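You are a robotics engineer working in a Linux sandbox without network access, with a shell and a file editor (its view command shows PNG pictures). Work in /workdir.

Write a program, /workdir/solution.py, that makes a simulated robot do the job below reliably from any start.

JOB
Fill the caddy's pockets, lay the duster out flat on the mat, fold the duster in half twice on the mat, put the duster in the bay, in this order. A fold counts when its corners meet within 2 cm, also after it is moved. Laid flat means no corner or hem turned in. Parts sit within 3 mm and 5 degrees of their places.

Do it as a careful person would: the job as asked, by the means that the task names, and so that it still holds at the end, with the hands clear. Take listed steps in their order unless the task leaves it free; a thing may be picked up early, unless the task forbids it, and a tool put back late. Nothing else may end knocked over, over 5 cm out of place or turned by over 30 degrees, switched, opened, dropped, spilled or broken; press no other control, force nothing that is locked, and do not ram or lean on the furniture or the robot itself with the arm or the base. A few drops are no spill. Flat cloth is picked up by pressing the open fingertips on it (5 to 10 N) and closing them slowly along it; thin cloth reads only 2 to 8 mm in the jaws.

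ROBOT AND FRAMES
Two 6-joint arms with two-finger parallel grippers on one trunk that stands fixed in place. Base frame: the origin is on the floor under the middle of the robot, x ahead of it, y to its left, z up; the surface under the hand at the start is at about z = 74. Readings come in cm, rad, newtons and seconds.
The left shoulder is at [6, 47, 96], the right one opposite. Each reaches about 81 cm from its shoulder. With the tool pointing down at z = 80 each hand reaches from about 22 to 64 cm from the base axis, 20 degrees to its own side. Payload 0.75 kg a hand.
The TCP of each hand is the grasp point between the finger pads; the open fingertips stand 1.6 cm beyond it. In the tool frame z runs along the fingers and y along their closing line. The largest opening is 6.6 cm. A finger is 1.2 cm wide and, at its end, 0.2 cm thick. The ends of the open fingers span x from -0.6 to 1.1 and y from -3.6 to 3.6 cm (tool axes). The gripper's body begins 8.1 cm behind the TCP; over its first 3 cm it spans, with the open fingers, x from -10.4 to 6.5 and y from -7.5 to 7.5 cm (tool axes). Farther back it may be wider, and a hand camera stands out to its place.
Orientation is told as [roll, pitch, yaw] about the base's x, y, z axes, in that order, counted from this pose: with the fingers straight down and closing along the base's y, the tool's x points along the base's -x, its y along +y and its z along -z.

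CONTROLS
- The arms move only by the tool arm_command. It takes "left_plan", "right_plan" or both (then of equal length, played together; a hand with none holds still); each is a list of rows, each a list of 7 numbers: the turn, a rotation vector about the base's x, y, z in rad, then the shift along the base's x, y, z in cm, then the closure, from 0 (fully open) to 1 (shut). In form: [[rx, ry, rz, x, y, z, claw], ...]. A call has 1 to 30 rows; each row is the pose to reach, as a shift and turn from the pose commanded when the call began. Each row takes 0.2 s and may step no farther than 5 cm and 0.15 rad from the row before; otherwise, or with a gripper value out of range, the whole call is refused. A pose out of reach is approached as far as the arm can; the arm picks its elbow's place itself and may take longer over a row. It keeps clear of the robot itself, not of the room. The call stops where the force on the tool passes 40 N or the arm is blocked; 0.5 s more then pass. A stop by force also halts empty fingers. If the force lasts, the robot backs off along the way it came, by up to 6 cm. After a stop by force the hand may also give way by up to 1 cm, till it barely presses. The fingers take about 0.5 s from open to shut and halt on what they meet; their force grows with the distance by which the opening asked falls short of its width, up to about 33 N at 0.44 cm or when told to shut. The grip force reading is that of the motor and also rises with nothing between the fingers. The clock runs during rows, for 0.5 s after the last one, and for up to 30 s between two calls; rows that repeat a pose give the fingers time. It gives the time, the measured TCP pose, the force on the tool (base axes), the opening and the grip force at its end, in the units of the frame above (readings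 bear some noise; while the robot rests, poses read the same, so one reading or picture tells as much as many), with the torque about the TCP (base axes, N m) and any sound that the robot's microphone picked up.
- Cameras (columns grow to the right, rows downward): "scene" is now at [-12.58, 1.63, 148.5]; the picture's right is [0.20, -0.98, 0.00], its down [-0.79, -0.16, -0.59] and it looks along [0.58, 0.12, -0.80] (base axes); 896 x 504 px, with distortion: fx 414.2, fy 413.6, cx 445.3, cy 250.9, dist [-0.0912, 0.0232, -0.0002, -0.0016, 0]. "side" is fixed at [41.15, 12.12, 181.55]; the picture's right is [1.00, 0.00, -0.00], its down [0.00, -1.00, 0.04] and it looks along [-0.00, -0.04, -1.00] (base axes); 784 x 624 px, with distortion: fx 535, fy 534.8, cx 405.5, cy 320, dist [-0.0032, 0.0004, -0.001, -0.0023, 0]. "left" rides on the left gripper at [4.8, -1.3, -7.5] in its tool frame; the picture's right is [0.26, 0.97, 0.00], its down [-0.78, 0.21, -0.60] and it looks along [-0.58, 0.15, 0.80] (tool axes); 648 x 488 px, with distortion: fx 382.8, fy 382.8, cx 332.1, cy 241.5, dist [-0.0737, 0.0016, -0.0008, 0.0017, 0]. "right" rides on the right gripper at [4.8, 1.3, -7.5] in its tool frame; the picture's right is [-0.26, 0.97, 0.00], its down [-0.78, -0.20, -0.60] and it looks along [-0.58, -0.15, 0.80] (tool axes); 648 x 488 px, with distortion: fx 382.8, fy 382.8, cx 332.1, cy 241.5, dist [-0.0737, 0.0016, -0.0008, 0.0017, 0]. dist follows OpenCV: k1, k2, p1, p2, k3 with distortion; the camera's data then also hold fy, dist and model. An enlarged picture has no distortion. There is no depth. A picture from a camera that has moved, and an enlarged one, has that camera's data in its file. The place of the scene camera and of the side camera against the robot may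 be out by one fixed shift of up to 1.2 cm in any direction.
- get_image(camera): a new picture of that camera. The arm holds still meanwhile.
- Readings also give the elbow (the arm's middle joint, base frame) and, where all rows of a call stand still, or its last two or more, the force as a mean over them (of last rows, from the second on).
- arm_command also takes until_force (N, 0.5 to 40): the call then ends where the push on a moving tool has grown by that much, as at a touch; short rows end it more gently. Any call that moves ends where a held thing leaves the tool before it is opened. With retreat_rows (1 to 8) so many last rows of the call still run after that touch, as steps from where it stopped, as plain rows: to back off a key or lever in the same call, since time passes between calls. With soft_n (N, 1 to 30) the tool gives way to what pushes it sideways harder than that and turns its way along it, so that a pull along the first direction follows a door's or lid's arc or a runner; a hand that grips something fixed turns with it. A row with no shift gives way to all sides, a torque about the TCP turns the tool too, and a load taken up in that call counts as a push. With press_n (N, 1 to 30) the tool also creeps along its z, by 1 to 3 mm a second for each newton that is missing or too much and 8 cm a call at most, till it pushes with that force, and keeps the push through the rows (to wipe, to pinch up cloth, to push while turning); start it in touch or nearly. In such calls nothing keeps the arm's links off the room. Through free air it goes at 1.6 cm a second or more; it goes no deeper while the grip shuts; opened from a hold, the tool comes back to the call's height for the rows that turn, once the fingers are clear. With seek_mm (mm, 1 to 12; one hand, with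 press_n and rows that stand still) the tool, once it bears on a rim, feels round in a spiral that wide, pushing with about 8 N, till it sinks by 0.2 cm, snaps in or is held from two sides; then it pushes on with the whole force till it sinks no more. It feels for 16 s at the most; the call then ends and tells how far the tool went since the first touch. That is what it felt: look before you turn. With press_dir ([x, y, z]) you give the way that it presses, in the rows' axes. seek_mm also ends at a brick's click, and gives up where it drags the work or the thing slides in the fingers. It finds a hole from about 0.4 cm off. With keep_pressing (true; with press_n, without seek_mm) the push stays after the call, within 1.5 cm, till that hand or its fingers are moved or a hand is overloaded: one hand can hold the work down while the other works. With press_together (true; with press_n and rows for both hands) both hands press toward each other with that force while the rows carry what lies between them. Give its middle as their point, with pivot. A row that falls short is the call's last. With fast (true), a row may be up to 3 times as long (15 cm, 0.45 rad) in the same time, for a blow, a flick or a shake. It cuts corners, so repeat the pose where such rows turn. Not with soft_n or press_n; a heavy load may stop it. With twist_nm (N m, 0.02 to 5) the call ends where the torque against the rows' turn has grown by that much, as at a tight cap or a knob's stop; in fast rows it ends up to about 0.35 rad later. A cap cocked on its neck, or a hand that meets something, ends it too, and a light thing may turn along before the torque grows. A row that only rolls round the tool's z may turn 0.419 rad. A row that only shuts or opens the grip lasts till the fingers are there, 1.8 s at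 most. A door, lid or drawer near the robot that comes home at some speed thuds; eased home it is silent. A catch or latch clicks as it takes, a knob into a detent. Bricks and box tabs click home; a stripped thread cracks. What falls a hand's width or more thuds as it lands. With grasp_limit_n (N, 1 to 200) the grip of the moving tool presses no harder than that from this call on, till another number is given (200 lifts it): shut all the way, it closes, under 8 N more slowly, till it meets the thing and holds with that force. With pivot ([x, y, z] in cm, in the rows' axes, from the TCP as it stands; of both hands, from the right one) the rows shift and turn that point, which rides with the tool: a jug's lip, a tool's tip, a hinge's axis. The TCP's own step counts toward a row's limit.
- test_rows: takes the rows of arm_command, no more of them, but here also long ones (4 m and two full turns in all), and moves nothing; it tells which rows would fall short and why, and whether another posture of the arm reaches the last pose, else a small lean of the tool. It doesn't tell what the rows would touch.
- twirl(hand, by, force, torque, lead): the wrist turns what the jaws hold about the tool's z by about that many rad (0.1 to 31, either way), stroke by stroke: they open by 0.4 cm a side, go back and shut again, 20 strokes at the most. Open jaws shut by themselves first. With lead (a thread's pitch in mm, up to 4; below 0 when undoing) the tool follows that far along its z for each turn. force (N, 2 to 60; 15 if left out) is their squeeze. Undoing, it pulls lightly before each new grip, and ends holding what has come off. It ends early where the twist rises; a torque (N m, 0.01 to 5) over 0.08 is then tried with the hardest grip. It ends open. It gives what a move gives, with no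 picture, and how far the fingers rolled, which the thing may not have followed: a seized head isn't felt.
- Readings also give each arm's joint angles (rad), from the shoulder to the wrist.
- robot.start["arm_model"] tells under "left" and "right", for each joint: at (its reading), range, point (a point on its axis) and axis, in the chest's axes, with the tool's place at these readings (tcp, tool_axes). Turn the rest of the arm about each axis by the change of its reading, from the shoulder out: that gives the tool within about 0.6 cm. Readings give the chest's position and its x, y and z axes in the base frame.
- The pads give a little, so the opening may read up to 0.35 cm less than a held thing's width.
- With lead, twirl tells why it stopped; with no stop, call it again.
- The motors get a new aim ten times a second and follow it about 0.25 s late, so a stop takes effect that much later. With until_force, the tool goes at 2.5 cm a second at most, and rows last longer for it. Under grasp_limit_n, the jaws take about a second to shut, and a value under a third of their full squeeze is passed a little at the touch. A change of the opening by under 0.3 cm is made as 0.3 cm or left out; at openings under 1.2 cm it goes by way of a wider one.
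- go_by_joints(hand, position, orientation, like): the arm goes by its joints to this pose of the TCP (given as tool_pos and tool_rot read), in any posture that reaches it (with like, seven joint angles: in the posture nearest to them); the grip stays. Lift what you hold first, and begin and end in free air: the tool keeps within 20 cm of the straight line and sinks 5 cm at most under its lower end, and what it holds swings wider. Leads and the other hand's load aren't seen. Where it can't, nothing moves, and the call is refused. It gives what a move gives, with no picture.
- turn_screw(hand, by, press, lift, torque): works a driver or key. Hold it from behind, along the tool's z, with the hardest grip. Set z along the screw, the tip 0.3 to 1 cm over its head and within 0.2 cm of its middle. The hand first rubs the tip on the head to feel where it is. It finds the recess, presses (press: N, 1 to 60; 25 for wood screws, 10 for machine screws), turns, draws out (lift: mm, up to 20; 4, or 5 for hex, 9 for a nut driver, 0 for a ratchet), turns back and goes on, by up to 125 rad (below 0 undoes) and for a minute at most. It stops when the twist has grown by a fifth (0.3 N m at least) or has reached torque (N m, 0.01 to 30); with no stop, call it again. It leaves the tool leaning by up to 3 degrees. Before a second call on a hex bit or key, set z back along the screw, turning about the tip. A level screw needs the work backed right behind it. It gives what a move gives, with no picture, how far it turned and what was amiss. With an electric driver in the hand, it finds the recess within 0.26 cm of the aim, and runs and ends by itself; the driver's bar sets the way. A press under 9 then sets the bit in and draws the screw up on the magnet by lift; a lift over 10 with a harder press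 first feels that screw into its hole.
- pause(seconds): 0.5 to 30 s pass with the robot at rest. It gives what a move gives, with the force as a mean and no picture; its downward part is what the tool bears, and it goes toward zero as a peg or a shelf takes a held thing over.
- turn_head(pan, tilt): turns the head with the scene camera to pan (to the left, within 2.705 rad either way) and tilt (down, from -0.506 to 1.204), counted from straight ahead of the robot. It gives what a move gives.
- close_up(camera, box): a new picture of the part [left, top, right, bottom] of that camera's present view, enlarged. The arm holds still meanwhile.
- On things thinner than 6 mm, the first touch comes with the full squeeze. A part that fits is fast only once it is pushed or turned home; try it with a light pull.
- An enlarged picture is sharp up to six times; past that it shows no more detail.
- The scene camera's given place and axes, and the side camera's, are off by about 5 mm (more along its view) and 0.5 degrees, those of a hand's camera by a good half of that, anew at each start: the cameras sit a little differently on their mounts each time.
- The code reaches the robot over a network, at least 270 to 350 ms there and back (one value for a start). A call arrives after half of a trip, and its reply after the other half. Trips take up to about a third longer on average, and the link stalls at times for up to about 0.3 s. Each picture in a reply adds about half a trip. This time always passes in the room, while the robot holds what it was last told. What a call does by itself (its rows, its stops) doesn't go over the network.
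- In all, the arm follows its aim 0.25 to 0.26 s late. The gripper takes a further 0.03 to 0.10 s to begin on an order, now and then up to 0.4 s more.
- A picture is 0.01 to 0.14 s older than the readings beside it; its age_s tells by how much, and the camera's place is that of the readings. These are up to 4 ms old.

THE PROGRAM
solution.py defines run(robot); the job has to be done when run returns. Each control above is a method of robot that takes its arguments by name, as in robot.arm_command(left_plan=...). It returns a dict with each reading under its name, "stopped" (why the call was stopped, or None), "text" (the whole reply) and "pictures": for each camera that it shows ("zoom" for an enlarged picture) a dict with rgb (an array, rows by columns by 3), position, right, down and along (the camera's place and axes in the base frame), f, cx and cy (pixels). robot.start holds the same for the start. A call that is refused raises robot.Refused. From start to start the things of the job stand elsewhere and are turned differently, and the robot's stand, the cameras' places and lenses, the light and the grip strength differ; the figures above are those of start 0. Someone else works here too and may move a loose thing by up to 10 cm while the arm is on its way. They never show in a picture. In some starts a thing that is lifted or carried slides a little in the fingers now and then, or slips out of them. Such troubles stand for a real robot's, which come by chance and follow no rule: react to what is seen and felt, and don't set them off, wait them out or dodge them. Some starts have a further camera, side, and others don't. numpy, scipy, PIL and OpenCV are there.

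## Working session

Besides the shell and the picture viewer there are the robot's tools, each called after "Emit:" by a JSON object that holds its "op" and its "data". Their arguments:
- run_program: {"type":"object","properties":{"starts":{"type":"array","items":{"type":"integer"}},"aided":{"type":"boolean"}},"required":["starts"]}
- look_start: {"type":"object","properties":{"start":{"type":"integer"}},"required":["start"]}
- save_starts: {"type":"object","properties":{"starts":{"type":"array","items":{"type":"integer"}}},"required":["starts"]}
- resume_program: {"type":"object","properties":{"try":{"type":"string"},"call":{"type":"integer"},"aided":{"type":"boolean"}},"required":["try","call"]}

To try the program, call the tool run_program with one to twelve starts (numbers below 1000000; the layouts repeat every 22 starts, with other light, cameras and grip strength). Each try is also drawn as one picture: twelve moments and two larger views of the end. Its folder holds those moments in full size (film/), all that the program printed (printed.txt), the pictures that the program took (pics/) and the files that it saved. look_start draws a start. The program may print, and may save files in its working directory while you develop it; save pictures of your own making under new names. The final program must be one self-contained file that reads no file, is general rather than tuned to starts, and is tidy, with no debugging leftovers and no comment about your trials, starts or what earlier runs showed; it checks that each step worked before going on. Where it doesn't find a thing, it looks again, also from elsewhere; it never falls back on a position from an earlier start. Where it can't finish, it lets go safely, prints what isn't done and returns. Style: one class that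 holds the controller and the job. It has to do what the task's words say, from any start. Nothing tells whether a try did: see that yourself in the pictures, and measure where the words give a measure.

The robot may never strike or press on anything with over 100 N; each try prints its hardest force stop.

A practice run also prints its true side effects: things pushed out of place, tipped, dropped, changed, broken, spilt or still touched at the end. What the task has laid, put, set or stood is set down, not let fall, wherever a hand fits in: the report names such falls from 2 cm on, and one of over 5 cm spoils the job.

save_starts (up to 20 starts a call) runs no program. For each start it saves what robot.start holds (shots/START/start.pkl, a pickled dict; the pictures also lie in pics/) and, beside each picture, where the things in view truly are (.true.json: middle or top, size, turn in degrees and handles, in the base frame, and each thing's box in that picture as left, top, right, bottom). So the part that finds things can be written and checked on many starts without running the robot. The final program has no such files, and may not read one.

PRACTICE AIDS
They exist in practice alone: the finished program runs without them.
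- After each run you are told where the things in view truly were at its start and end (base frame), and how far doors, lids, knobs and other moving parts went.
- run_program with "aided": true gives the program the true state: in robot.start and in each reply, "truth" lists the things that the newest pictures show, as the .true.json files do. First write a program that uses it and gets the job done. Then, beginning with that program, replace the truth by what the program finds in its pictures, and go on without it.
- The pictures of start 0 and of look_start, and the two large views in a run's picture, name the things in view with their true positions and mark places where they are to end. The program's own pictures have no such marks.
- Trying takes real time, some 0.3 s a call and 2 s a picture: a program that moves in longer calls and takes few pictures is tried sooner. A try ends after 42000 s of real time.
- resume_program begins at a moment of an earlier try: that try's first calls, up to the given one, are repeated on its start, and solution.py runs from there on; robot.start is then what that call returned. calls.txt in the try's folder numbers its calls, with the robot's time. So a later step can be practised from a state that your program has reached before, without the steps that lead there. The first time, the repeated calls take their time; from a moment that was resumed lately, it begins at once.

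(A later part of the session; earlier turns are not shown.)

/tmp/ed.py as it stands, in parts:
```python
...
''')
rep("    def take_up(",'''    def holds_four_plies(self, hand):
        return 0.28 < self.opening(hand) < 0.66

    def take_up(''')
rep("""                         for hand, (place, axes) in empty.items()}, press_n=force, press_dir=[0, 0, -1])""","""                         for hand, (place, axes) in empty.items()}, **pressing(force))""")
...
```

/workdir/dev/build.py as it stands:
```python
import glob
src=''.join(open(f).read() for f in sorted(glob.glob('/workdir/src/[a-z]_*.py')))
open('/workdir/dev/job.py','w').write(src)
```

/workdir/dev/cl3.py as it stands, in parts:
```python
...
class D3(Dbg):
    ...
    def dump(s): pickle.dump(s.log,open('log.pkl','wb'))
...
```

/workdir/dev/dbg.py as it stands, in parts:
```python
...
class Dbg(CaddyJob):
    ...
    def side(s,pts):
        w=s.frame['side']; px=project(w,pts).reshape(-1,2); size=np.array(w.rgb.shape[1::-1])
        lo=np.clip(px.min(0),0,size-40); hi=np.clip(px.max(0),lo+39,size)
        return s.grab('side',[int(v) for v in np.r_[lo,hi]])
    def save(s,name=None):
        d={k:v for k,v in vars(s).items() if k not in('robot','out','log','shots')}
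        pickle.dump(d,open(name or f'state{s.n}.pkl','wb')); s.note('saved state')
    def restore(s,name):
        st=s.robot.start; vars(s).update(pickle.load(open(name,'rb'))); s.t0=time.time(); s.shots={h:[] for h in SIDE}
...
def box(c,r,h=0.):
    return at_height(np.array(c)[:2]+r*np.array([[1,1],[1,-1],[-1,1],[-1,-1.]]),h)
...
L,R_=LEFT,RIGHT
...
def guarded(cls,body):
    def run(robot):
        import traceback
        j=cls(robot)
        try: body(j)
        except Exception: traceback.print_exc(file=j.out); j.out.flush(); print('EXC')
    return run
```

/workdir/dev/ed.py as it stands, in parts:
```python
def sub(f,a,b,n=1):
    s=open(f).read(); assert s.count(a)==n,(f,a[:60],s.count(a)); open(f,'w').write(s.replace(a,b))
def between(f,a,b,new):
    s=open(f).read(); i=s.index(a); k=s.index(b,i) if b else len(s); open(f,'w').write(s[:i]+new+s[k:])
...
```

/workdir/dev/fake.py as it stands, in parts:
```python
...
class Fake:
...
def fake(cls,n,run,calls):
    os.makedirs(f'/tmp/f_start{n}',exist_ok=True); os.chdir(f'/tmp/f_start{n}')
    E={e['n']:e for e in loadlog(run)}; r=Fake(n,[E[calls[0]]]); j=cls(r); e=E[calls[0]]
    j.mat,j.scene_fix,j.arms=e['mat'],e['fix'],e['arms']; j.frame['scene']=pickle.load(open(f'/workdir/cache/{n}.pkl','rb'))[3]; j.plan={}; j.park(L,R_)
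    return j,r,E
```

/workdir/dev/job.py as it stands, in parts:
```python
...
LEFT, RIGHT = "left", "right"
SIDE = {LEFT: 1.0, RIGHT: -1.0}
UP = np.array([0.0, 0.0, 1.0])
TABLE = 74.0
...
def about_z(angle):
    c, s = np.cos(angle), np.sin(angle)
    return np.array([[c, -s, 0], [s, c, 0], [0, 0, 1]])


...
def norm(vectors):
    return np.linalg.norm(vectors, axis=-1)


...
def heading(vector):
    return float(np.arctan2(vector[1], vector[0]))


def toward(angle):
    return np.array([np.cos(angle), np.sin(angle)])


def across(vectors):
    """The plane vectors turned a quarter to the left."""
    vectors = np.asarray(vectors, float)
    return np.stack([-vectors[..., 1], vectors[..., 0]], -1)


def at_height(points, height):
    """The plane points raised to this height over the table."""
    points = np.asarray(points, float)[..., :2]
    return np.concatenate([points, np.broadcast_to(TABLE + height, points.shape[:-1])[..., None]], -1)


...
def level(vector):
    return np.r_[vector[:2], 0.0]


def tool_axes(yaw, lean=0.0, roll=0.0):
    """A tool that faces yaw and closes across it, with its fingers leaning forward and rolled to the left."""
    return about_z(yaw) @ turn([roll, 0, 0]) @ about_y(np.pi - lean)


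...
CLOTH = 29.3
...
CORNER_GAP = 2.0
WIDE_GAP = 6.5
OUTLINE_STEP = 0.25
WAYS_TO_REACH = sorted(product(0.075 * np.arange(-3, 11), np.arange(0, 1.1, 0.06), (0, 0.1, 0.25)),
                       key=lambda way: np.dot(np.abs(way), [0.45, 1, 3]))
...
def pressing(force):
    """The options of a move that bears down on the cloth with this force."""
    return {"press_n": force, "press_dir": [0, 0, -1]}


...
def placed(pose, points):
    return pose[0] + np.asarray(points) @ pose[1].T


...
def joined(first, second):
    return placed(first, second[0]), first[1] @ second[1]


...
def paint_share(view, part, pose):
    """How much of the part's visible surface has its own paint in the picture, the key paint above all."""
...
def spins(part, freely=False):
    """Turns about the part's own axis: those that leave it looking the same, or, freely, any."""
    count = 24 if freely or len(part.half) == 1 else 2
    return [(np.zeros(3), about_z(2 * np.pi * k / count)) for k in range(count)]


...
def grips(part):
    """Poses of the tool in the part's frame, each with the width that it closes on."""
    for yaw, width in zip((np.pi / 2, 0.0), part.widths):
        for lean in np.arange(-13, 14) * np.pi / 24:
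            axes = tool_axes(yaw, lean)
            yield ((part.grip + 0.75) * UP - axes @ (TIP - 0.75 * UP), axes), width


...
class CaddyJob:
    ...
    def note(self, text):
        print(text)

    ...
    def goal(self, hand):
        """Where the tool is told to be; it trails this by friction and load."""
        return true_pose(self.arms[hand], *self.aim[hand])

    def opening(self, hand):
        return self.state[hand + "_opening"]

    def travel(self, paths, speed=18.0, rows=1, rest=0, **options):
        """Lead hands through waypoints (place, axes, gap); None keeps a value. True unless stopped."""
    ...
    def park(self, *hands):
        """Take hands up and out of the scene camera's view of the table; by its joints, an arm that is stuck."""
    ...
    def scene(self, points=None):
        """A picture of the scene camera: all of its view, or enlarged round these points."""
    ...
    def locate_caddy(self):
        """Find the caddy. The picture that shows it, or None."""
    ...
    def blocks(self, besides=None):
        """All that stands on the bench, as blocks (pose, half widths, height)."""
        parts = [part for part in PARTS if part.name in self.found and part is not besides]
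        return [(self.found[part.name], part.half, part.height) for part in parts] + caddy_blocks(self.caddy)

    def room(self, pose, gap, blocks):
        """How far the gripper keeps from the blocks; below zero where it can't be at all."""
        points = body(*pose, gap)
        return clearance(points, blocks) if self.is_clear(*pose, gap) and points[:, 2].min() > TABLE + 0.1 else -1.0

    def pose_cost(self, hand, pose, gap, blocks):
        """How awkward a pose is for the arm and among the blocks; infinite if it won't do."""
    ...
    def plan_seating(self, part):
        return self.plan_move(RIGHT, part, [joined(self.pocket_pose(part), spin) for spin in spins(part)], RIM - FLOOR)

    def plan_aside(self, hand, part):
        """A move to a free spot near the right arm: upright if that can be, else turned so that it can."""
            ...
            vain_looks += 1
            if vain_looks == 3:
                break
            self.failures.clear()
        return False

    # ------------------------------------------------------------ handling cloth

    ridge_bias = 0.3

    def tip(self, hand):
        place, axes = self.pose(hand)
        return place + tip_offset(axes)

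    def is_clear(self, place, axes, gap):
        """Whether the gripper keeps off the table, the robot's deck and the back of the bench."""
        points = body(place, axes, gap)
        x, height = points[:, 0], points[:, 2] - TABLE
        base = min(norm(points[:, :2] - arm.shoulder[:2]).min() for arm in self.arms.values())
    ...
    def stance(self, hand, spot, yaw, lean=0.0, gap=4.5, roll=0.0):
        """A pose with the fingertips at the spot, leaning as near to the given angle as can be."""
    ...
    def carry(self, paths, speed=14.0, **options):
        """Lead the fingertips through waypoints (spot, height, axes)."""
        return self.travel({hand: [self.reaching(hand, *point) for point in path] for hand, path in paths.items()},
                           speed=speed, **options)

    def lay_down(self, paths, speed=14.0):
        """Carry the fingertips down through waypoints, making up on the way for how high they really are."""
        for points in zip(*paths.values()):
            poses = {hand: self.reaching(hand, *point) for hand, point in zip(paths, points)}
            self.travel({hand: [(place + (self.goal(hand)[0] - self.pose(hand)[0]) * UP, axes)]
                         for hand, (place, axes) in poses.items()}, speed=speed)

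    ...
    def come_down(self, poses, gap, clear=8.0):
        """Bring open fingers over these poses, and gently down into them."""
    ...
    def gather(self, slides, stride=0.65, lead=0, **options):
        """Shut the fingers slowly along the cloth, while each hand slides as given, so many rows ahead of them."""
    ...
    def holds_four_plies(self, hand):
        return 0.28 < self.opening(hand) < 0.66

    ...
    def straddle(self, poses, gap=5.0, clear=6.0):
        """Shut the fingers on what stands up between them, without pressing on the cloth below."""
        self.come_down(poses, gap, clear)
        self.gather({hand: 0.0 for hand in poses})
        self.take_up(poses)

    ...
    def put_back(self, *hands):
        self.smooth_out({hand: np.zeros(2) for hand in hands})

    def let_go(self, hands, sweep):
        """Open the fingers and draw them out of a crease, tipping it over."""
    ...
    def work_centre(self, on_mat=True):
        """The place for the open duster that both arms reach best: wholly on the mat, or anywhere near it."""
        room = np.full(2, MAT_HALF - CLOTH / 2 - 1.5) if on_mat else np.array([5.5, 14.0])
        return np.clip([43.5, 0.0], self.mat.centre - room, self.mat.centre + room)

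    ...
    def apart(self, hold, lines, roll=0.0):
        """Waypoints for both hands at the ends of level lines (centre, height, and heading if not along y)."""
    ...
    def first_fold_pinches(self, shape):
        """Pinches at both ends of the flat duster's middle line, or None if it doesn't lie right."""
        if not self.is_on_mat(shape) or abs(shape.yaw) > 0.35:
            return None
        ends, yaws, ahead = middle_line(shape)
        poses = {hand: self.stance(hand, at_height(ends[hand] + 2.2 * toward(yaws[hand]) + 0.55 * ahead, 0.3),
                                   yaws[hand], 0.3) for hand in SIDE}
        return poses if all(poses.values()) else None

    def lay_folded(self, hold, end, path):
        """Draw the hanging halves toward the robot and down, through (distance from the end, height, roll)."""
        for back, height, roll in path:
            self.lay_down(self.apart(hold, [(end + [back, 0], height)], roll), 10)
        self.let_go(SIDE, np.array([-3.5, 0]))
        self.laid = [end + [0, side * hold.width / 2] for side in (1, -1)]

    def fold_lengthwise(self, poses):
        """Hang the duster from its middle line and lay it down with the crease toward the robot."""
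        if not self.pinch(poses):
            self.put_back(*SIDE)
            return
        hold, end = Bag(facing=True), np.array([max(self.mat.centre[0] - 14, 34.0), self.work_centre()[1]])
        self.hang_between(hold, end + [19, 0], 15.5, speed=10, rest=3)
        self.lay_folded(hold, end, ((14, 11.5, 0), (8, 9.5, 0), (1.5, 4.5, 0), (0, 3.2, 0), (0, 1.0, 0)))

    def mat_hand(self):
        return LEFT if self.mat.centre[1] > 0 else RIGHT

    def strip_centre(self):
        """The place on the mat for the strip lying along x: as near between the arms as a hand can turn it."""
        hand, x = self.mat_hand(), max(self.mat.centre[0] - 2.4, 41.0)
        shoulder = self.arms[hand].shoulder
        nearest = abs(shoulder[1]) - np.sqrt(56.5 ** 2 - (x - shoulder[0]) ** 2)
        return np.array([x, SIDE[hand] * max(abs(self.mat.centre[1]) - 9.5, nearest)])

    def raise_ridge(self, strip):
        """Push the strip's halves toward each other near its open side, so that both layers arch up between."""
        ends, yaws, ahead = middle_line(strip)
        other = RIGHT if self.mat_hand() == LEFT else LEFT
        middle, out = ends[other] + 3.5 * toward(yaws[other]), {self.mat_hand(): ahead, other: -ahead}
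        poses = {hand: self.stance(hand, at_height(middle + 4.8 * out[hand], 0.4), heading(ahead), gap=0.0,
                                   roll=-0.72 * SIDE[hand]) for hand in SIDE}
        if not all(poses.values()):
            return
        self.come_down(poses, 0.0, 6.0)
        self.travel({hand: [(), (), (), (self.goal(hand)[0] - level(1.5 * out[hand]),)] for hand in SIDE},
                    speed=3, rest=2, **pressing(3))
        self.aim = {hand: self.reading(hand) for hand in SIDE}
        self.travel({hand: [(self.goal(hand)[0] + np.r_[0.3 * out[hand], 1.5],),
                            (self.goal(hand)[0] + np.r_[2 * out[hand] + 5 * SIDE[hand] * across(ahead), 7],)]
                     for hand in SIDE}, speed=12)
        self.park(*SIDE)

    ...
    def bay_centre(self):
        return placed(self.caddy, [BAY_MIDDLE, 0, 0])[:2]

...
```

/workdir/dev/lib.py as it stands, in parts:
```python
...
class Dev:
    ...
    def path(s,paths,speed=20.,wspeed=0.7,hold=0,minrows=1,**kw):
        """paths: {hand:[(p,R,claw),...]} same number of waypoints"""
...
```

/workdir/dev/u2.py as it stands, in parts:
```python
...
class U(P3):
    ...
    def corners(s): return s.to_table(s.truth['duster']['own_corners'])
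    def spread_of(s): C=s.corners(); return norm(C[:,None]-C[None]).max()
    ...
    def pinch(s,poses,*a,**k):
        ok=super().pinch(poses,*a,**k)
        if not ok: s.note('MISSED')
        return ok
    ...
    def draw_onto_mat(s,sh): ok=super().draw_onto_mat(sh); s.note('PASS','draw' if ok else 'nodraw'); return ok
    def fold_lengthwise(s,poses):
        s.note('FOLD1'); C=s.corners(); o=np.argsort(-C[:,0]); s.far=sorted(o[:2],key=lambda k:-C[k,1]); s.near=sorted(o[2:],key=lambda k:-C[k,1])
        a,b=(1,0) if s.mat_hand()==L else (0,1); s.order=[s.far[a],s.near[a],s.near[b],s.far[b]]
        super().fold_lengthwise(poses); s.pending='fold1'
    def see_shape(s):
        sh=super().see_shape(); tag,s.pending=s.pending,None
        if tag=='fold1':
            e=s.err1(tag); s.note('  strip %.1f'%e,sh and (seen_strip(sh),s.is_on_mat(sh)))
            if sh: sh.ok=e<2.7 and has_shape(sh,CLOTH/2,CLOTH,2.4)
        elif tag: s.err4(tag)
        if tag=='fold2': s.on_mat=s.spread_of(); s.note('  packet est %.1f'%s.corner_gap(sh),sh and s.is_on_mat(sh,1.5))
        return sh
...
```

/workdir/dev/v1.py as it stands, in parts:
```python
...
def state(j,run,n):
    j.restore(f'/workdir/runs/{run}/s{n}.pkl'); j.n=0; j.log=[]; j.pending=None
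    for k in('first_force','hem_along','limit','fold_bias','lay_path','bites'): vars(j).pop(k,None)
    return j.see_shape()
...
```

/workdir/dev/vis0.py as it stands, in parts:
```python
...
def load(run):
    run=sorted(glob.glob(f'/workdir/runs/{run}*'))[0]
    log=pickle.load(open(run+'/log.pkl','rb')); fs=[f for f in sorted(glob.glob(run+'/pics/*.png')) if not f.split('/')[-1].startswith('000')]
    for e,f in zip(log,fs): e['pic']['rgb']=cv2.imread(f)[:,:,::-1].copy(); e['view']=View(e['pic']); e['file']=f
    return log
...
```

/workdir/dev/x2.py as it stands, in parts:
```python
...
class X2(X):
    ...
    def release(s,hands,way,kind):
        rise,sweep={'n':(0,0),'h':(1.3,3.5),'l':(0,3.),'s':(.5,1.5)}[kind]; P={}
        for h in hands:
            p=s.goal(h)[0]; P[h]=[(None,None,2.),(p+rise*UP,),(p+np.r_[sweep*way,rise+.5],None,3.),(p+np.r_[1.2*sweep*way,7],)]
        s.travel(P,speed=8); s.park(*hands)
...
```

```bash
cd /workdir; ls runs/095_start16/*.pkl | tail -4; grep -n "^def grips" -A22 src/c_parts.py; grep -n "def restore" -A8 dev/*.py | head -12 | cut -c1-260; cat dev/smoke.py | head -12 | cut -c1-220
```

```text
runs/095_start16/s59.pkl
runs/095_start16/s6.pkl
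runs/095_start16/s72.pkl
runs/095_start16/s90.pkl
291:def grips(part):
292-    """Poses of the tool in the part's frame, each with the width that it closes on."""
293-    for yaw, width in zip((np.pi / 2, 0.0), part.widths):
294-        for lean in np.arange(-13, 14) * np.pi / 24:
295-            axes = tool_axes(yaw, lean)
296-            yield ((part.grip + 0.75) * UP - axes @ (TIP - 0.75 * UP), axes), width
297-
298-
299-def caddy_blocks(pose):
300-    """The caddy's floor, walls and pockets as blocks (pose, half widths, height)."""
301-    (deep, wide), thin = CADDY_HALF, CADDY_WALL / 2
302-    blocks = [([0, 0], CADDY_HALF, FLOOR)] + [(part.pocket, part.foot + RIM_WIDTH, RIM) for part in PARTS]
303-    blocks += [([x, 0], [thin, wide], CADDY_HEIGHT) for x in (thin - deep, DIVIDER, deep - thin)]
304-    blocks += [([0, y], [deep, thin], CADDY_HEIGHT) for y in (thin - wide, wide - thin)]
305-    return [((placed(pose, [*spot, 0]), pose[1]), np.array(half), height) for spot, half, height in blocks]
306-
307-
308-def clearance(points, blocks):
309-    """The least distance of the points from the blocks, counted up to 4."""
310-    middle, least = points.mean(0), 4.0
311-    spread = norm(points - middle).max()
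312-    for pose, half, height in blocks:
313-        if block_distance(within(pose, middle), half, height) < spread + least:
dev/dbg.py:32:    def restore(s,name):
dev/dbg.py-33-        st=s.robot.start; vars(s).update(pickle.load(open(name,'rb'))); s.t0=time.time(); s.shots={h:[] for h in SIDE}
dev/dbg.py-34-    def off(s):
dev/dbg.py-35-        "table frame minus true frame, at the mat"
dev/dbg.py-36-        return np.r_[s.mat.centre-np.array(s.truth['mat']['top'][:2]),0]
dev/dbg.py-37-    def to_table(s,P):
dev/dbg.py-38-        P=np.array(P,float); m=np.array(s.truth['mat']['top']); return (P-m)@about_z(s.mat.yaw).T+at_height(s.mat.centre,0.)
dev/dbg.py-39-    def dus(s,tag=''):
dev/dbg.py-40-        d=s.truth['duster']; s.note('duster',tag,d['own_corners'],'open',d['lies_open'],'top',d['top_z']); return s.to_table(d['own_corners'])
import sys; sys.path.insert(0,'/workdir/dev')
from fake import *
from u2 import *
Fake.Refused=ValueError
for n,strip,packet in((13,214,256),(0,None,587),(14,None,499),(9,None,307),(8,None,462)):
    LOG=loadlog(f'080_start{n}'); k=[e['n'] for e in LOG if e.get('err',[''])[0]=='turned' and e['n']<packet][-1]
    j,r,E=fake(U,n,f'080_start{n}',[k]); j.truth=E[k]['truth']; d=pickle.load(open(f'/workdir/runs/080_start{n}/s{k}.pkl','rb'))
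    for a in('caddy','found','far','near','order'): setattr(j,a,d[a])
    sh=j.see_shape(); n0=j.n; j.raise_ridge(sh); print(n,'ridge calls',j.n-n0,j.grip_across(sh)); j.fold_across()
    r.pics=[E[packet]]; p=j.see_shape(); print(j.corner_gap(p),j.tug(p)); j.locate_caddy=lambda:True; j.quarter_turn=lambda *a:p; j.is_neat=lambda *a:True; print(j.stow(p))
for n,k in((16,282),(3,300),(3,343)):
    j,r,E=fake(U,n,f'080_start{n}',[k]); j.caddy=pickle.load(open(f'/workdir/runs/080_start{n}/s{k}.pkl','rb'))['caddy']; d=j.see_duster(); j.laid=[np.array([30,10]),np.array([30,-10])]; print(j.open_further(d,[])); prin
```

```bash
cd /workdir; cat > dev/t40.py <<'E'
import sys; sys.path.insert(0,'/workdir/dev')
from fake import *
from u2 import *
Fake.Refused=ValueError
j,r,E=fake(U,16,'095_start16',[176]); d=pickle.load(open('/workdir/runs/095_start16/s176.pkl','rb'))
for a in('caddy','found','handled','arms','mat'): setattr(j,a,d[a])
part=[p for p in PARTS if p.name=='torch'][0]; print(j.handled,part.grip,part.height,j.found['torch'])
for g in (2.2,1.4):
  src=j.found['torch']; bl=j.blocks(part); out=[]
  for grip,w in grips(part):
    for spin in spins(part):
        pose=joined(src,joined(spin,grip))
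        if pose[1][2,2]<-.6: out.append((round(j.room(pose,w+g,bl),2),round(j.pose_cost(R_,pose,w+g,bl),2),round(j.pose_cost(L,pose,w+g,bl),2),np.round(pose[1][:,2],2).tolist()))
  print(g,sorted(out,key=lambda o:-o[0])[:5])
print(j.plan_aside(R_,part),j.plan_seating(part))
E
python3 dev/t40.py; python3 dev/sel.py 3 095_start16:.:112:127
```

```text
Counter({'fuse case': 1, 'screw pot': 0, 'push switch': 0, 'lock relay': 0, 'torch': 0, 'line tester': 0, 'lens cleaner': 0}) 4.6 7.6 (array([ 47.07, -38.2 ,  75.23]), array([[ 0.22,  0.11, -0.97],
       [ 0.03, -0.99, -0.11],
       [-0.98,  0.  , -0.22]]))
2.2 [(-1.0, inf, inf, [-0.05, 0.7, -0.71]), (-1.0, inf, inf, [0.01, 0.5, -0.87]), (-1.0, inf, inf, [0.05, 0.26, -0.96]), (-1.0, inf, inf, [0.09, 0.01, -1.0]), (-1.0, inf, inf, [0.11, -0.25, -0.96])]
1.4 [(-1.0, inf, inf, [-0.05, 0.7, -0.71]), (-1.0, inf, inf, [0.01, 0.5, -0.87]), (-1.0, inf, inf, [0.05, 0.26, -0.96]), (-1.0, inf, inf, [0.09, 0.01, -1.0]), (-1.0, inf, inf, [0.11, -0.25, -0.96])]
None None
```

View /workdir/v/s.png

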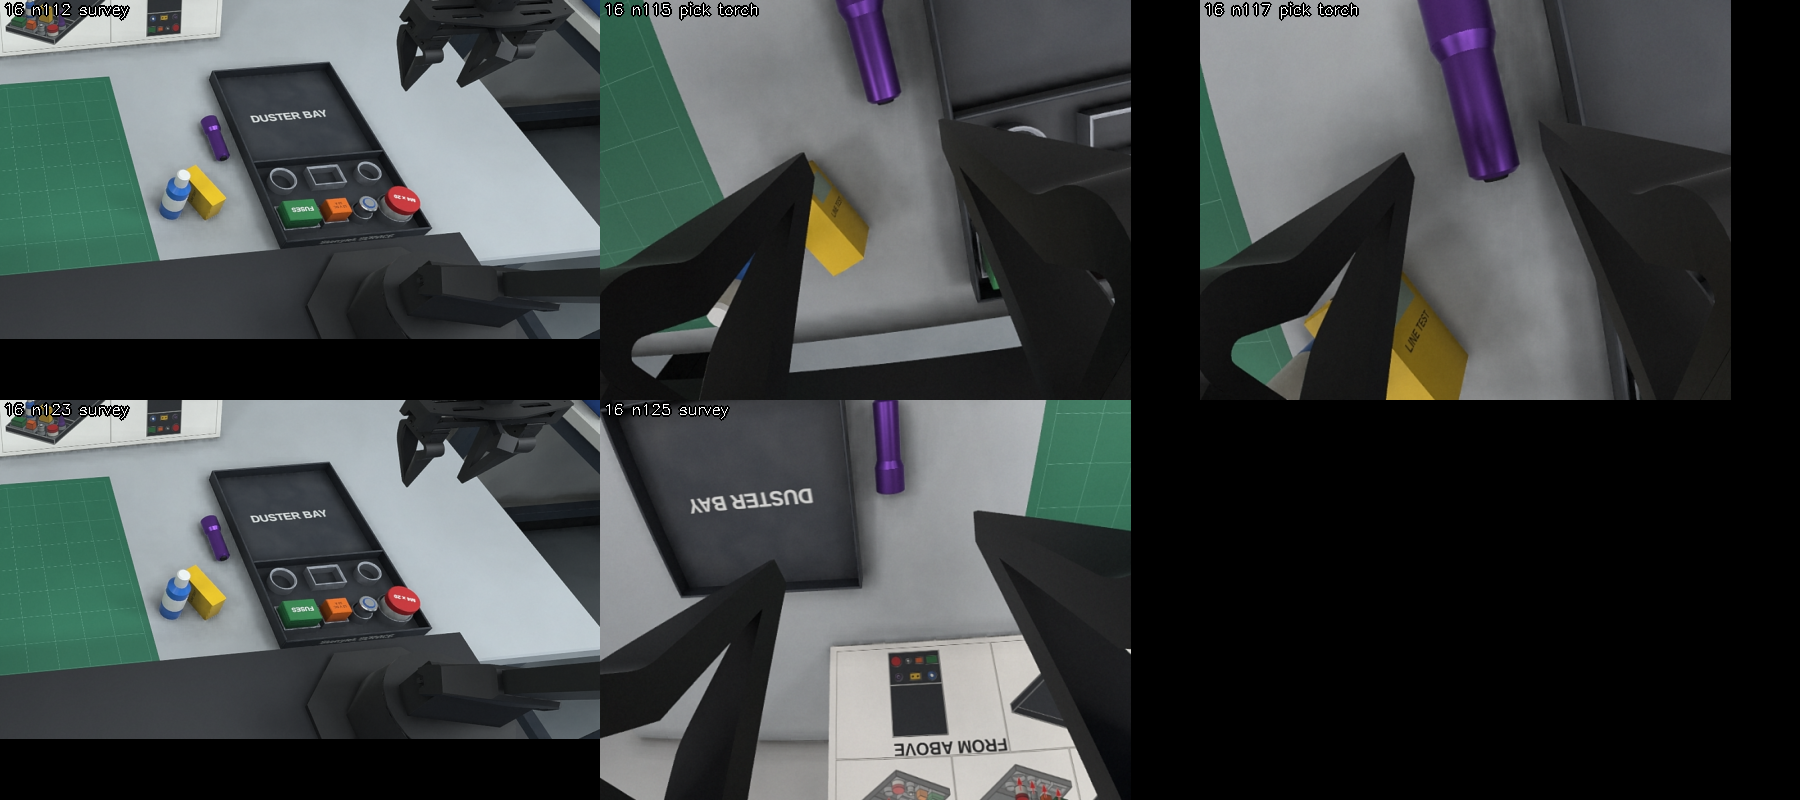

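```bash
cd /workdir; grep -n "^def " src/c_parts.py | tr '\n' ' '; echo; sed -n '/^def fit_part/,/^def /p;/^def lying/,/^def /p;/^def resting/,/^def /p' src/c_parts.py | head -60; sed -n '/    def pick/,/    def check_hold/p' src/e_caddy.py; sed -n '/    def recognise/,/    def survey/p' src/e_caddy.py
```

```text
18:def perimeter(half, step): 27:def make_part(name, half, pocket, grip, key, *levels): 55:def make_box(name, half, height, pocket, grip, paint): 75:def has_paint(rgb, paint): 83:def placed(pose, points): 87:def within(pose, points): 91:def joined(first, second): 95:def undone(pose): 99:def block_distance(points, half, height): 106:def is_hidden(part, points, eye): 114:def match_part(view, part, sunk, pose, reach): 141:def match_caddy(view, pose, reach): 161:def fit_pose(view, matcher, pose, middle, reach, free, frame): 188:def paint_share(view, part, pose): 200:def fit_part(view, part, pose, reach, free=RESTING, frame=np.eye(3), sunk=0.0): 209:def fit_caddy(view, pose, reach, free=RESTING): 213:def preferring(plain, other): 218:def shows_blank_top(view, part, pose): 226:def find_caddy(view, mat): 242:def attitudes(part, fallen): 257:def find_part(view, part, mat, fallen): 280:def spins(part, freely=False): 286:def drawn_back(pose): 291:def grips(part): 299:def caddy_blocks(pose): 308:def clearance(points, blocks): 318:def mismatch(part, pose, wanted): 
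def fit_part(view, part, pose, reach, free=RESTING, frame=np.eye(3), sunk=0.0):
    """The part fitted to a picture from a first guess; sunk tells how much of its foot is hidden."""
    if len(part.half) == 1:
        frame = pose[1] if free is LOOSE else frame
        free = free * np.r_[np.abs(pose[1][:, 2] @ frame) < 0.9, 1, 1, 1]
    fit = fit_pose(view, partial(match_part, view, part, sunk), pose, part.height / 2 * UP, reach, free, frame)
    return Bag(pose=fit.pose, quality=fit.quality * paint_share(view, part, fit.pose) ** 0.5)


def fit_caddy(view, pose, reach, free=RESTING):
    def pick(self, plan):
        """Look at the part from close by, grip it, and note how it sits in the tool. True if it is held."""
        hand, part, source = plan.hand, plan.part, self.found[plan.part.name]
        pose = joined(source, plan.take)
        back = drawn_back(pose)
        if not self.ferry(hand, [(pose[0] + back, pose[1])], plan.gap, self.blocks()):
            return False
        for share, reach in ((0.45, 1.6), (0.0, 0.8)):
            view = self.glance(hand)
            fit = fit_part(view, part, source, reach)
            if fit.quality < 0.4:
                fit = preferring(fit, fit_part(view, part, source, reach, LOOSE))
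            self.note(f"  see {fit.quality:.2f} {fit.pose[0] - source[0]}")
            if fit.quality < 0.25 or norm(fit.pose[0] - source[0]) > reach:
                return False
            source = self.found[part.name] = fit.pose
            if len(part.half) > 1 and source[1][2, 2] < 0.5 and shows_blank_top(view, part, source):
                self.found[part.name] = joined(source, (part.height * UP, about_y(np.pi)))
                return False
            pose = joined(source, plan.take)
            if clearance(body(*pose, plan.gap), self.blocks(part)) < -0.4:
                return False
            if not self.steer(hand, (pose[0] + share * back, pose[1]), speed=10):
                return False
        for _ in range(3):
            miss = self.pose(hand)[0] - pose[0]
            if miss[2] < -0.3:
                command = self.making_up(hand, pose)
                self.travel({hand: [(command[0] + 0.3 * back, command[1]), (), command]}, speed=8, rest=1)
            elif norm(miss) > 0.2:
                self.steer(hand, pose)
        place, axes = joined(undone(self.pose(hand)), source)
        planned = undone(plan.grip)[1]
        pitch = np.cross(planned[:, 2], axes[:, 2])[1]
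        plan.held = place * [1, 0, 1], about_y(pitch) @ planned
        self.move(hand, gap=0.0, rest=2)
        return self.holds_part(plan)

    def check_hold(self, plan, view):
    def recognise(self, view, hints):
        """Look in a picture for the missing parts: in their pockets, at their hints, standing, or fallen."""
        for part in (part for part in PARTS if part.name not in self.found):
            best = fit_part(view, part, self.pocket_pose(part), 0.5, sunk=RIM)
            if part.name in hints:
                best = preferring(best, fit_part(view, part, hints[part.name], 0.8))
            expected = best
            for fallen in (False, True):
                if best.quality < 0.5:
                    best = preferring(best, find_part(view, part, self.mat, fallen))
            if best.quality < 0.4:
                best = preferring(best, fit_part(view, part, best.pose, 1.0, LOOSE))
            if best.quality > (0.3 if best is expected else 0.42):
                self.found[part.name] = best.pose
            elif best.quality > 0.25:
                hints.setdefault(part.name, best.pose)

    def viewpoint(self, hand, spot, sight=(-9, 0, 29)):
        """A pose from which the hand's camera has a free view of a spot on the bench, or None."""
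        arm = self.arms[hand]
        for lean in sorted(np.arange(-0.6, 0.8, 0.1), key=abs):
            axes = tool_axes(heading(spot[:2] - arm.shoulder[:2]), lean)
            place = at_height(spot, 2.0) - axes @ (HAND_CAMERA + sight)
            if place[2] > TABLE + 14 and reaches(arm, place, axes) and self.is_clear(place, axes, FULL_GAP):
                return place, axes
        return None

    def look_down(self, hand, spot):
        """The hand camera's picture of a spot on the bench, seen between the fingers, or None."""
        pose = self.viewpoint(hand, spot, (-13.5, 3 * SIDE[hand], 33))
        if pose is None:
            return None
        self.move(hand, *pose, FULL_GAP, speed=22, rest=3)
        view = self.glance(hand)
        self.park(hand)
        return view

    def survey(self):
```

```bash
cd /workdir; cp -r src dev/src_095; cat dev/ed.py; grep -n "MAT_HALF *=\|MAT_HALF," src/a_geom.py | head -2; for s in 16 10 13 9; do echo $s; grep -E "ERR fold1|FOLD2|ERR fold2" runs/052_start$s/log.txt | cut -c1-100 | head -5; done; sed -n 1,31p dev/dbg.py | cut -c1-250; grep -n "def setup" -A6 dev/*.py | cut -c1-250 | head -12; grep -n "^class" dev/cl3.py dev/cl2.py dev/cl.py
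```

```text
def sub(f,a,b,n=1):
    s=open(f).read(); assert s.count(a)==n,(f,a[:60],s.count(a)); open(f,'w').write(s.replace(a,b))
def between(f,a,b,new):
    s=open(f).read(); i=s.index(a); k=s.index(b,i) if b else len(s); open(f,'w').write(s[:i]+new+s[k:])
A,B,C,D,E,F=[f'/workdir/src/{n}.py' for n in('a_geom','b_cloth','c_parts','d_ctrl','e_caddy','f_duster')]
30:MAT_HALF, MAT_CELL = 18.5, 37.0 / 8.5
313:    lines += [(MAT_HALF, run, side) for side in range(4)]
16
[318|p52|t733|r2433] ERR fold1 [-1.2  -0.02 -0.1 ] [-1.1   0.18  0.  ] top 2.8
[318|p52|t733|r2433] FOLD2 0.9
[401|p58|t929|r3383] ERR fold1 [ 0.2  0.  -0.2] [-0.49 -0.41 -1.  ] top 2.1
[401|p58|t929|r3383] FOLD2 0.6
[423|p61|t975|r3587] ERR fold2 max 1.4 top 2.5 | inL [-0.1  0.2 -0.1] | inR [-1.2   0.08 -0.8 ] | ou
10
[304|p45|t683|r2204] ERR fold1 [-1.1  0.  -0.1] [-0.9 -0.5  0.1] top 1.9
[304|p45|t683|r2204] FOLD2 0.6
[328|p48|t749|r2594] ERR fold2 max 2.4 top 2.8 | inL [-1.9  0.6 -0.5] | inR [-1.1  0.1 -0.5] | outR 
13
[420|p52|t932|r3667] ERR fold1 [-0.31  1.6  -1.9 ] [ 0.1 -0.2 -1.2] top 2.0
[420|p52|t932|r3667] FOLD2 0.9
[646|p65|t1446|r6147] ERR fold1 [-1.2   0.19 -0.4 ] [-0.19 -1.3  -2.5 ] top 2.7
[646|p65|t1446|r6147] FOLD2 0.6
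[667|p68|t1490|r6513] ERR fold2 max 8.1 top 3.1 | inL [-0.4 -0.4  0. ] | inR [-2.8   0.38  0.  ] | o
9
[242|p44|t502|r1407] ERR fold1 [-1.9  -0.19  0.  ] [-1.5  -0.19  0.  ] top 2.0
[242|p44|t502|r1407] FOLD2 0.9
[383|p53|t821|r2953] ERR fold1 [-0.2 -0.1 -1.7] [-0.5  0.2  0.1] top 2.1
[383|p53|t821|r2953] FOLD2 0.6
[404|p56|t864|r3190] ERR fold2 max 2.5 top 3.8 | inL [-1.9   0.81 -1.4 ] | inR [-1.6   0.41 -1.5 ] |
import sys,time,pickle,os
from job import *
np.set_printoptions(precision=2, suppress=True, linewidth=200)
cv2.setNumThreads(1)
class Dbg(CaddyJob):
    def __init__(s,robot):
        s.out=open('log.txt','w'); s.n=0; s.t0=time.time(); s.truth={}; s.log=[]; s.tag=None
        st=robot.start
        if 'arm_model' not in st:
            s.robot=robot; return
        s.keep(st); super().__init__(robot)
    def keep(s,r):
        for t in r.get('truth') or []: s.truth[t['name']]=t
    def call(s,c,**k):
        r=super().call(c,**k); s.n+=1; s.keep(r)
        if r.get('stopped') and 'until_force' not in k: s.note('   STOPPED '+str(r['stopped']))
        if c in('get_image','close_up'):
            P=next(iter(r['pictures'].values()))
            s.log.append(dict(n=s.n,cam=k['camera'],tag=s.tag,pic={a:b for a,b in P.items() if a!='rgb'},read={a:b for a,b in s.state.items() if a not in('pictures','text','truth')},truth=dict(s.truth),fix=s.scene_fix,arms={h:Bag(**vars(a)) for h,a i
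            pickle.dump(s.log,open('log.pkl','wb'))
        return r
    def note(s,*a): print(f"[{s.n}|p{len(s.log)}|t{s.state['t']:.0f}|r{time.time()-s.t0:.0f}]",*a,file=s.out,flush=True)
    def show(s,tag,*hs):
        s.note(tag,*(f"{h[0]}: p={s.pose(h)[0]} e={s.pose(h)[0]-s.goal(h)[0]} F={s.state[h+'_wrist_force']} o={s.opening(h)} g={s.state[h+'_grasp_force']}" for h in hs))
    def side(s,pts):
        w=s.frame['side']; px=project(w,pts).reshape(-1,2); size=np.array(w.rgb.shape[1::-1])
        lo=np.clip(px.min(0),0,size-40); hi=np.clip(px.max(0),lo+39,size)
        return s.grab('side',[int(v) for v in np.r_[lo,hi]])
    def save(s,name=None):
        d={k:v for k,v in vars(s).items() if k not in('robot','out','log','shots')}
        pickle.dump(d,open(name or f'state{s.n}.pkl','wb')); s.note('saved state')
dev/dbg.py:62:def setup(j):
dev/dbg.py-63-    f=f'/workdir/cache/{start_no()}.pkl'; os.makedirs('/workdir/cache',exist_ok=True)
dev/dbg.py-64-    j.park(L,R_)
dev/dbg.py-65-    if os.path.exists(f):
dev/dbg.py-66-        j.mat,j.scene_fix,errs,j.frame['scene']=pickle.load(open(f,'rb')); j.call('turn_head',pan=-0.1,tilt=0.9)
dev/dbg.py-67-        for h in SIDE: j.arms[h].errors=errs[h]
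dev/dbg.py-68-    else:
dev/cl3.py:3:class D3(Dbg):
dev/cl2.py:4:class Cl2(Cl):
dev/cl.py:3:class Cl(Dbg):
```

```bash
cd /workdir; ls runs/052_start10/s30*.pkl; python3 - <<'E'
import sys; sys.path.insert(0,'/workdir/dev')
from ed import *
sub(F,"    ridge_bias = 0.3\n\n","")
sub(F,"ends[hand] + 2.2 * toward(yaws[hand]) + 0.55 * ahead, 0.3),\n                                   yaws[hand], 0.3)","ends[hand] + 2.2 * toward(yaws[hand]) + FOLD_AHEAD[hand] * ahead, 0.3),\n                                   yaws[hand], 0.3)")
sub(B,"WIDE_GAP = 6.5\n","WIDE_GAP = 6.5\nFOLD_AHEAD = {LEFT: 0.3, RIGHT: 0.6}\n")
between(F,"    def lay_folded(","    def fold_lengthwise","")
between(F,"        self.lay_folded(hold, end, ((14","    def see_shape",'''        self.lay_down(self.apart(hold, [(end + [back, 0], height)
                                        for back, height in ((14, 11.5), (8, 9.5), (1.5, 4.5), (0, 3.2), (0, 1.0))]), 10)
        self.let_go(SIDE, np.array([-3.5, 0]))
        self.laid = [end + [0, side * hold.width / 2] for side in (1, -1)]

    def mat_hand(self):
        return LEFT if self.work_centre()[1] > 3 else RIGHT

    def grip_across(self, hand, strip):
        """Take the strip by its middle. True if the hand has both its layers.

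        A pinch takes only the upper layer, except at the crease. So a ridge is raised there first;
        it runs across both layers, and the fingers then close on it at the strip's middle.
        """
        middle, crease = strip.corners.mean(0), strip.corners[1:3].mean(0) + 1.2 * toward(strip.yaw)
        crease = self.stance(hand, at_height(crease, 0.3), strip.yaw, gap=WIDE_GAP)
        ridge = self.stance(hand, at_height(middle, 0.45), strip.yaw)
        if not (crease and ridge and self.pinch({hand: crease}, WIDE_GAP, middle)):
            self.park(hand)
            return False
        self.travel({hand: [(crease[0] + 4 * UP,), (crease[0] + 0.5 * UP,), (None, None, 2.0), (crease[0] + 6 * UP,)]}, speed=7)
        self.straddle({hand: ridge}, 4.5, 5.0)
        if self.opening(hand) < 0.32:
            self.put_back(hand)
            return False
        return True

    def lead(self, hand, end, yaw, points, speed=10):
        """Lead a crease toward the hand's own side, through points (distance before the end, height, roll)."""
        back = -SIDE[hand] * across(toward(yaw))
        self.lay_down({hand: [(end + before * back, height, tool_axes(yaw, 0.0, -SIDE[hand] * roll), back)
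                              for before, height, roll in points]}, speed)

    def fold_across(self, hand):
        """Hang the strip from its middle and lay it down with the new crease toward the hand's own side."""
        start, out = self.tip(hand)[:2], np.array([0, SIDE[hand]])
        end = np.array([max(self.mat.centre[0] - 8.5, 39.0), self.mat.centre[1] + 9 * SIDE[hand]])
        self.carry({hand: [(start, 11.0, self.goal(hand)[1]), (end - 22 * out, 16.0, tool_axes(0.0), -out)]}, speed=10, rest=3)
        self.lead(hand, end, 0.0, ((19, 12.5, 0.18), (7, 8.5, 0.42), (1.5, 3.4, 0.6), (0, 1.2, 0.6)))
        self.let_go([hand], 3.5 * out)
        self.laid = [end + [side * CLOTH / 4, 0] for side in (1, -1)]

''')
sub(F,'''    def holds_four_plies(self, hand):
        return 0.28 < self.opening(hand) < 0.66

''',"")
sub(C,'''    return Bag(pose=fit.pose, quality=fit.quality * paint_share(view, part, fit.pose) ** 0.5)
''','''    ends = placed(fit.pose, np.outer([0, part.height], UP))
    above = ends[:, 2].min() - min(part.half) * norm(fit.pose[1][:2, 2]) > TABLE - 0.9
    return Bag(pose=fit.pose, quality=above * fit.quality * paint_share(view, part, fit.pose) ** 0.5)
''')
E
python3 dev/build.py
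cat > dev/g1.py <<'E'
from u2 import *
class G(U):
    def rel(s,tag,pic=None):
        if pic is not None: s.tag='probe '+tag; s.scene(np.vstack([box(pic,13,0.),box(pic,10,5.)])); s.tag=None
        C=s.corners(); o=C[s.order[0]]; s.log[-1]['err']=(tag,s.far,s.near); s.log[-1]['order']=s.order; s.dump()
        f=lambda v:'[%5.1f %5.1f %4.1f]'%tuple(v)
        s.note('ERR %-8s'%tag,'max %.1f'%s.spread_of(),'top %.1f'%(s.truth['duster']['top_z']-74),*[f(C[k]-o) for k in s.order[1:]],'| z %.1f'%(o[2]-74),*['tip '+f(o-s.tip(h))+' r%.2f'%np.arcsin(abs(s.pose(h)[1][2,1])) for h in SIDE if s.tip(h)[2]<92])
    def here(s): return s.corners().mean(0)[:2]+[-6,-6]
    def drop(s,h,sweep,up=1.3,over=1.8,gap=2.):
        place=s.goal(h)[0]; s.travel({h:[(None,None,gap),(place+up*UP,),(place+np.r_[sweep,over],None,3.),(place+np.r_[1.2*sweep,7],)]},speed=8)
    def back_out(s,h,gap=1.6,run=4.5):
        place,axes=s.goal(h); s.travel({h:[(None,None,gap),(),(place-run*axes[:,2],),(place-run*axes[:,2]+5*UP,)]},speed=8)
    def fold2(s,h,path,release):
        start,out=s.tip(h)[:2],np.array([0,SIDE[h]]); end=np.array([max(s.mat.centre[0]-8.5,39.),s.mat.centre[1]+9*SIDE[h]])
        s.carry({h:[(start,11.,s.goal(h)[1]),(end-22*out,16.,tool_axes(0.),-out)]},speed=10,rest=3); s.rel('hang',end-22*out)
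        s.lead(h,end,0.,path[:-1]); s.rel('towed',end-7*out); s.lead(h,end,0.,path[-1:]); s.rel('down',end-7*out)
        release(h); s.park(h); p=s.see_shape(); s.rel('fold2'); return p
    def scoop2(s,p,bite=2.8,out=1.3,roll=.05,force=3,along=0.):
        gap=bite+out; inward=across(toward(p.yaw)); spot=p.corners[2:].mean(0)+(bite-gap/2)*inward+along*toward(p.yaw)
        pose=s.stance(R_,at_height(spot,.4),p.yaw,gap=gap,roll=roll); s.come_down({R_:pose},gap,5.)
        s.gather({R_:level(gap/2*inward)},.5,1,**pressing(force)); s.take_up([R_]); s.note('  scooped',s.opening(R_)); s.rel('scoop',p.centre)
    def to_bay(s,p,path,release,rolls=(.3,.6)):
        yaw,start=heading(s.caddy[1][:,0]),s.tip(R_)[:2]; end,back=s.bay_centre()+about_z(yaw)[:2,:2]@[.6,-5.7],across(toward(yaw))
        s.carry({R_:[(start+[.2*(end[0]-start[0]),-3],4.,tool_axes(p.yaw,0.,rolls[0]),back),([end[0],max(start[1]-14,end[1]+25)],6.,tool_axes(yaw,0.,rolls[1]),back)]},speed=10)
        s.rel('led',s.here()); s.lead(R_,end,yaw,path,9); s.rel('in bay',s.bay_centre()); release(R_); s.park(R_); s.rel('bay',s.bay_centre())
F0=((19,12.5,.18),(7,8.5,.42),(1.5,3.4,.6),(0,1.2,.6))
F1=((20,12.5,.5),(12,9.5,1.),(3.2,5.5,1.25),(.6,1.3,.85))
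def B(r): return [(b,h,r) for b,h in((20,7.),(8,7.),(2.5,4.6),(0,1.7))]
def strip_state(j,f='/workdir/runs/052_start10/s304.pkl'):
    j.restore(f); j.n=0; j.log=[]; j.failures=Counter(); j.began=time.monotonic(); j.posture={h:j.state[h+'_joint angles'] for h in SIDE}; j.pending=None
    j.order=[j.near[1],j.far[1],j.far[0],j.near[0]]; sh=j.see_shape(); j.order=[j.far[1],j.near[1],j.near[0],j.far[0]]; j.rel('strip'); return sh
def main(j):
    sh=strip_state(j); j.note('grip',j.grip_across(R_,sh),j.opening(R_)); j.rel('held',sh.centre); j.save('held.pkl')
    p=j.fold2(R_,F1,lambda h:j.drop(h,np.array([0,-3.5]))); j.save('packet.pkl')
    j.locate_caddy(); j.scoop2(p); j.to_bay(p,B(.6),lambda h:j.drop(h,np.array([0,-2.])))
E
cat > solution.py <<'E'
import sys; sys.path.insert(0,'/workdir/dev')
from g1 import *
run=guarded(G,main)
E
cat > dev/t41.py <<'E'
import sys; sys.path.insert(0,'/workdir/dev')
from fake import *
from g1 import *
Fake.Refused=ValueError
j,r,E=fake(G,10,'052_start10',[304]); j.truth=E[304]['truth']; j.locate_caddy=lambda:True
o=j.restore
def rs(f): rb,out=j.robot,j.out; o(f); j.robot=rb; j.out=out
j.restore=rs; j.save=lambda *a:None
main(j); print(open('log.txt').read()[-1500:])
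E
cd /tmp && python3 /workdir/dev/t41.py 2>&1 | tail -22 | cut -c1-200
```

```text
runs/052_start10/s304.pkl
Traceback (most recent call last):
  File "/workdir/dev/t41.py", line 9, in <module>
    main(j); print(open('log.txt').read()[-1500:])
    ~~~~^^^
  File "/workdir/dev/g1.py", line 33, in main
    sh=strip_state(j); j.note('grip',j.grip_across(R_,sh),j.opening(R_)); j.rel('held',sh.centre); j.save('held.pkl')
                                     ~~~~~~~~~~~~~^^^^^^^
TypeError: U.grip_across() takes 2 positional arguments but 3 were given
```

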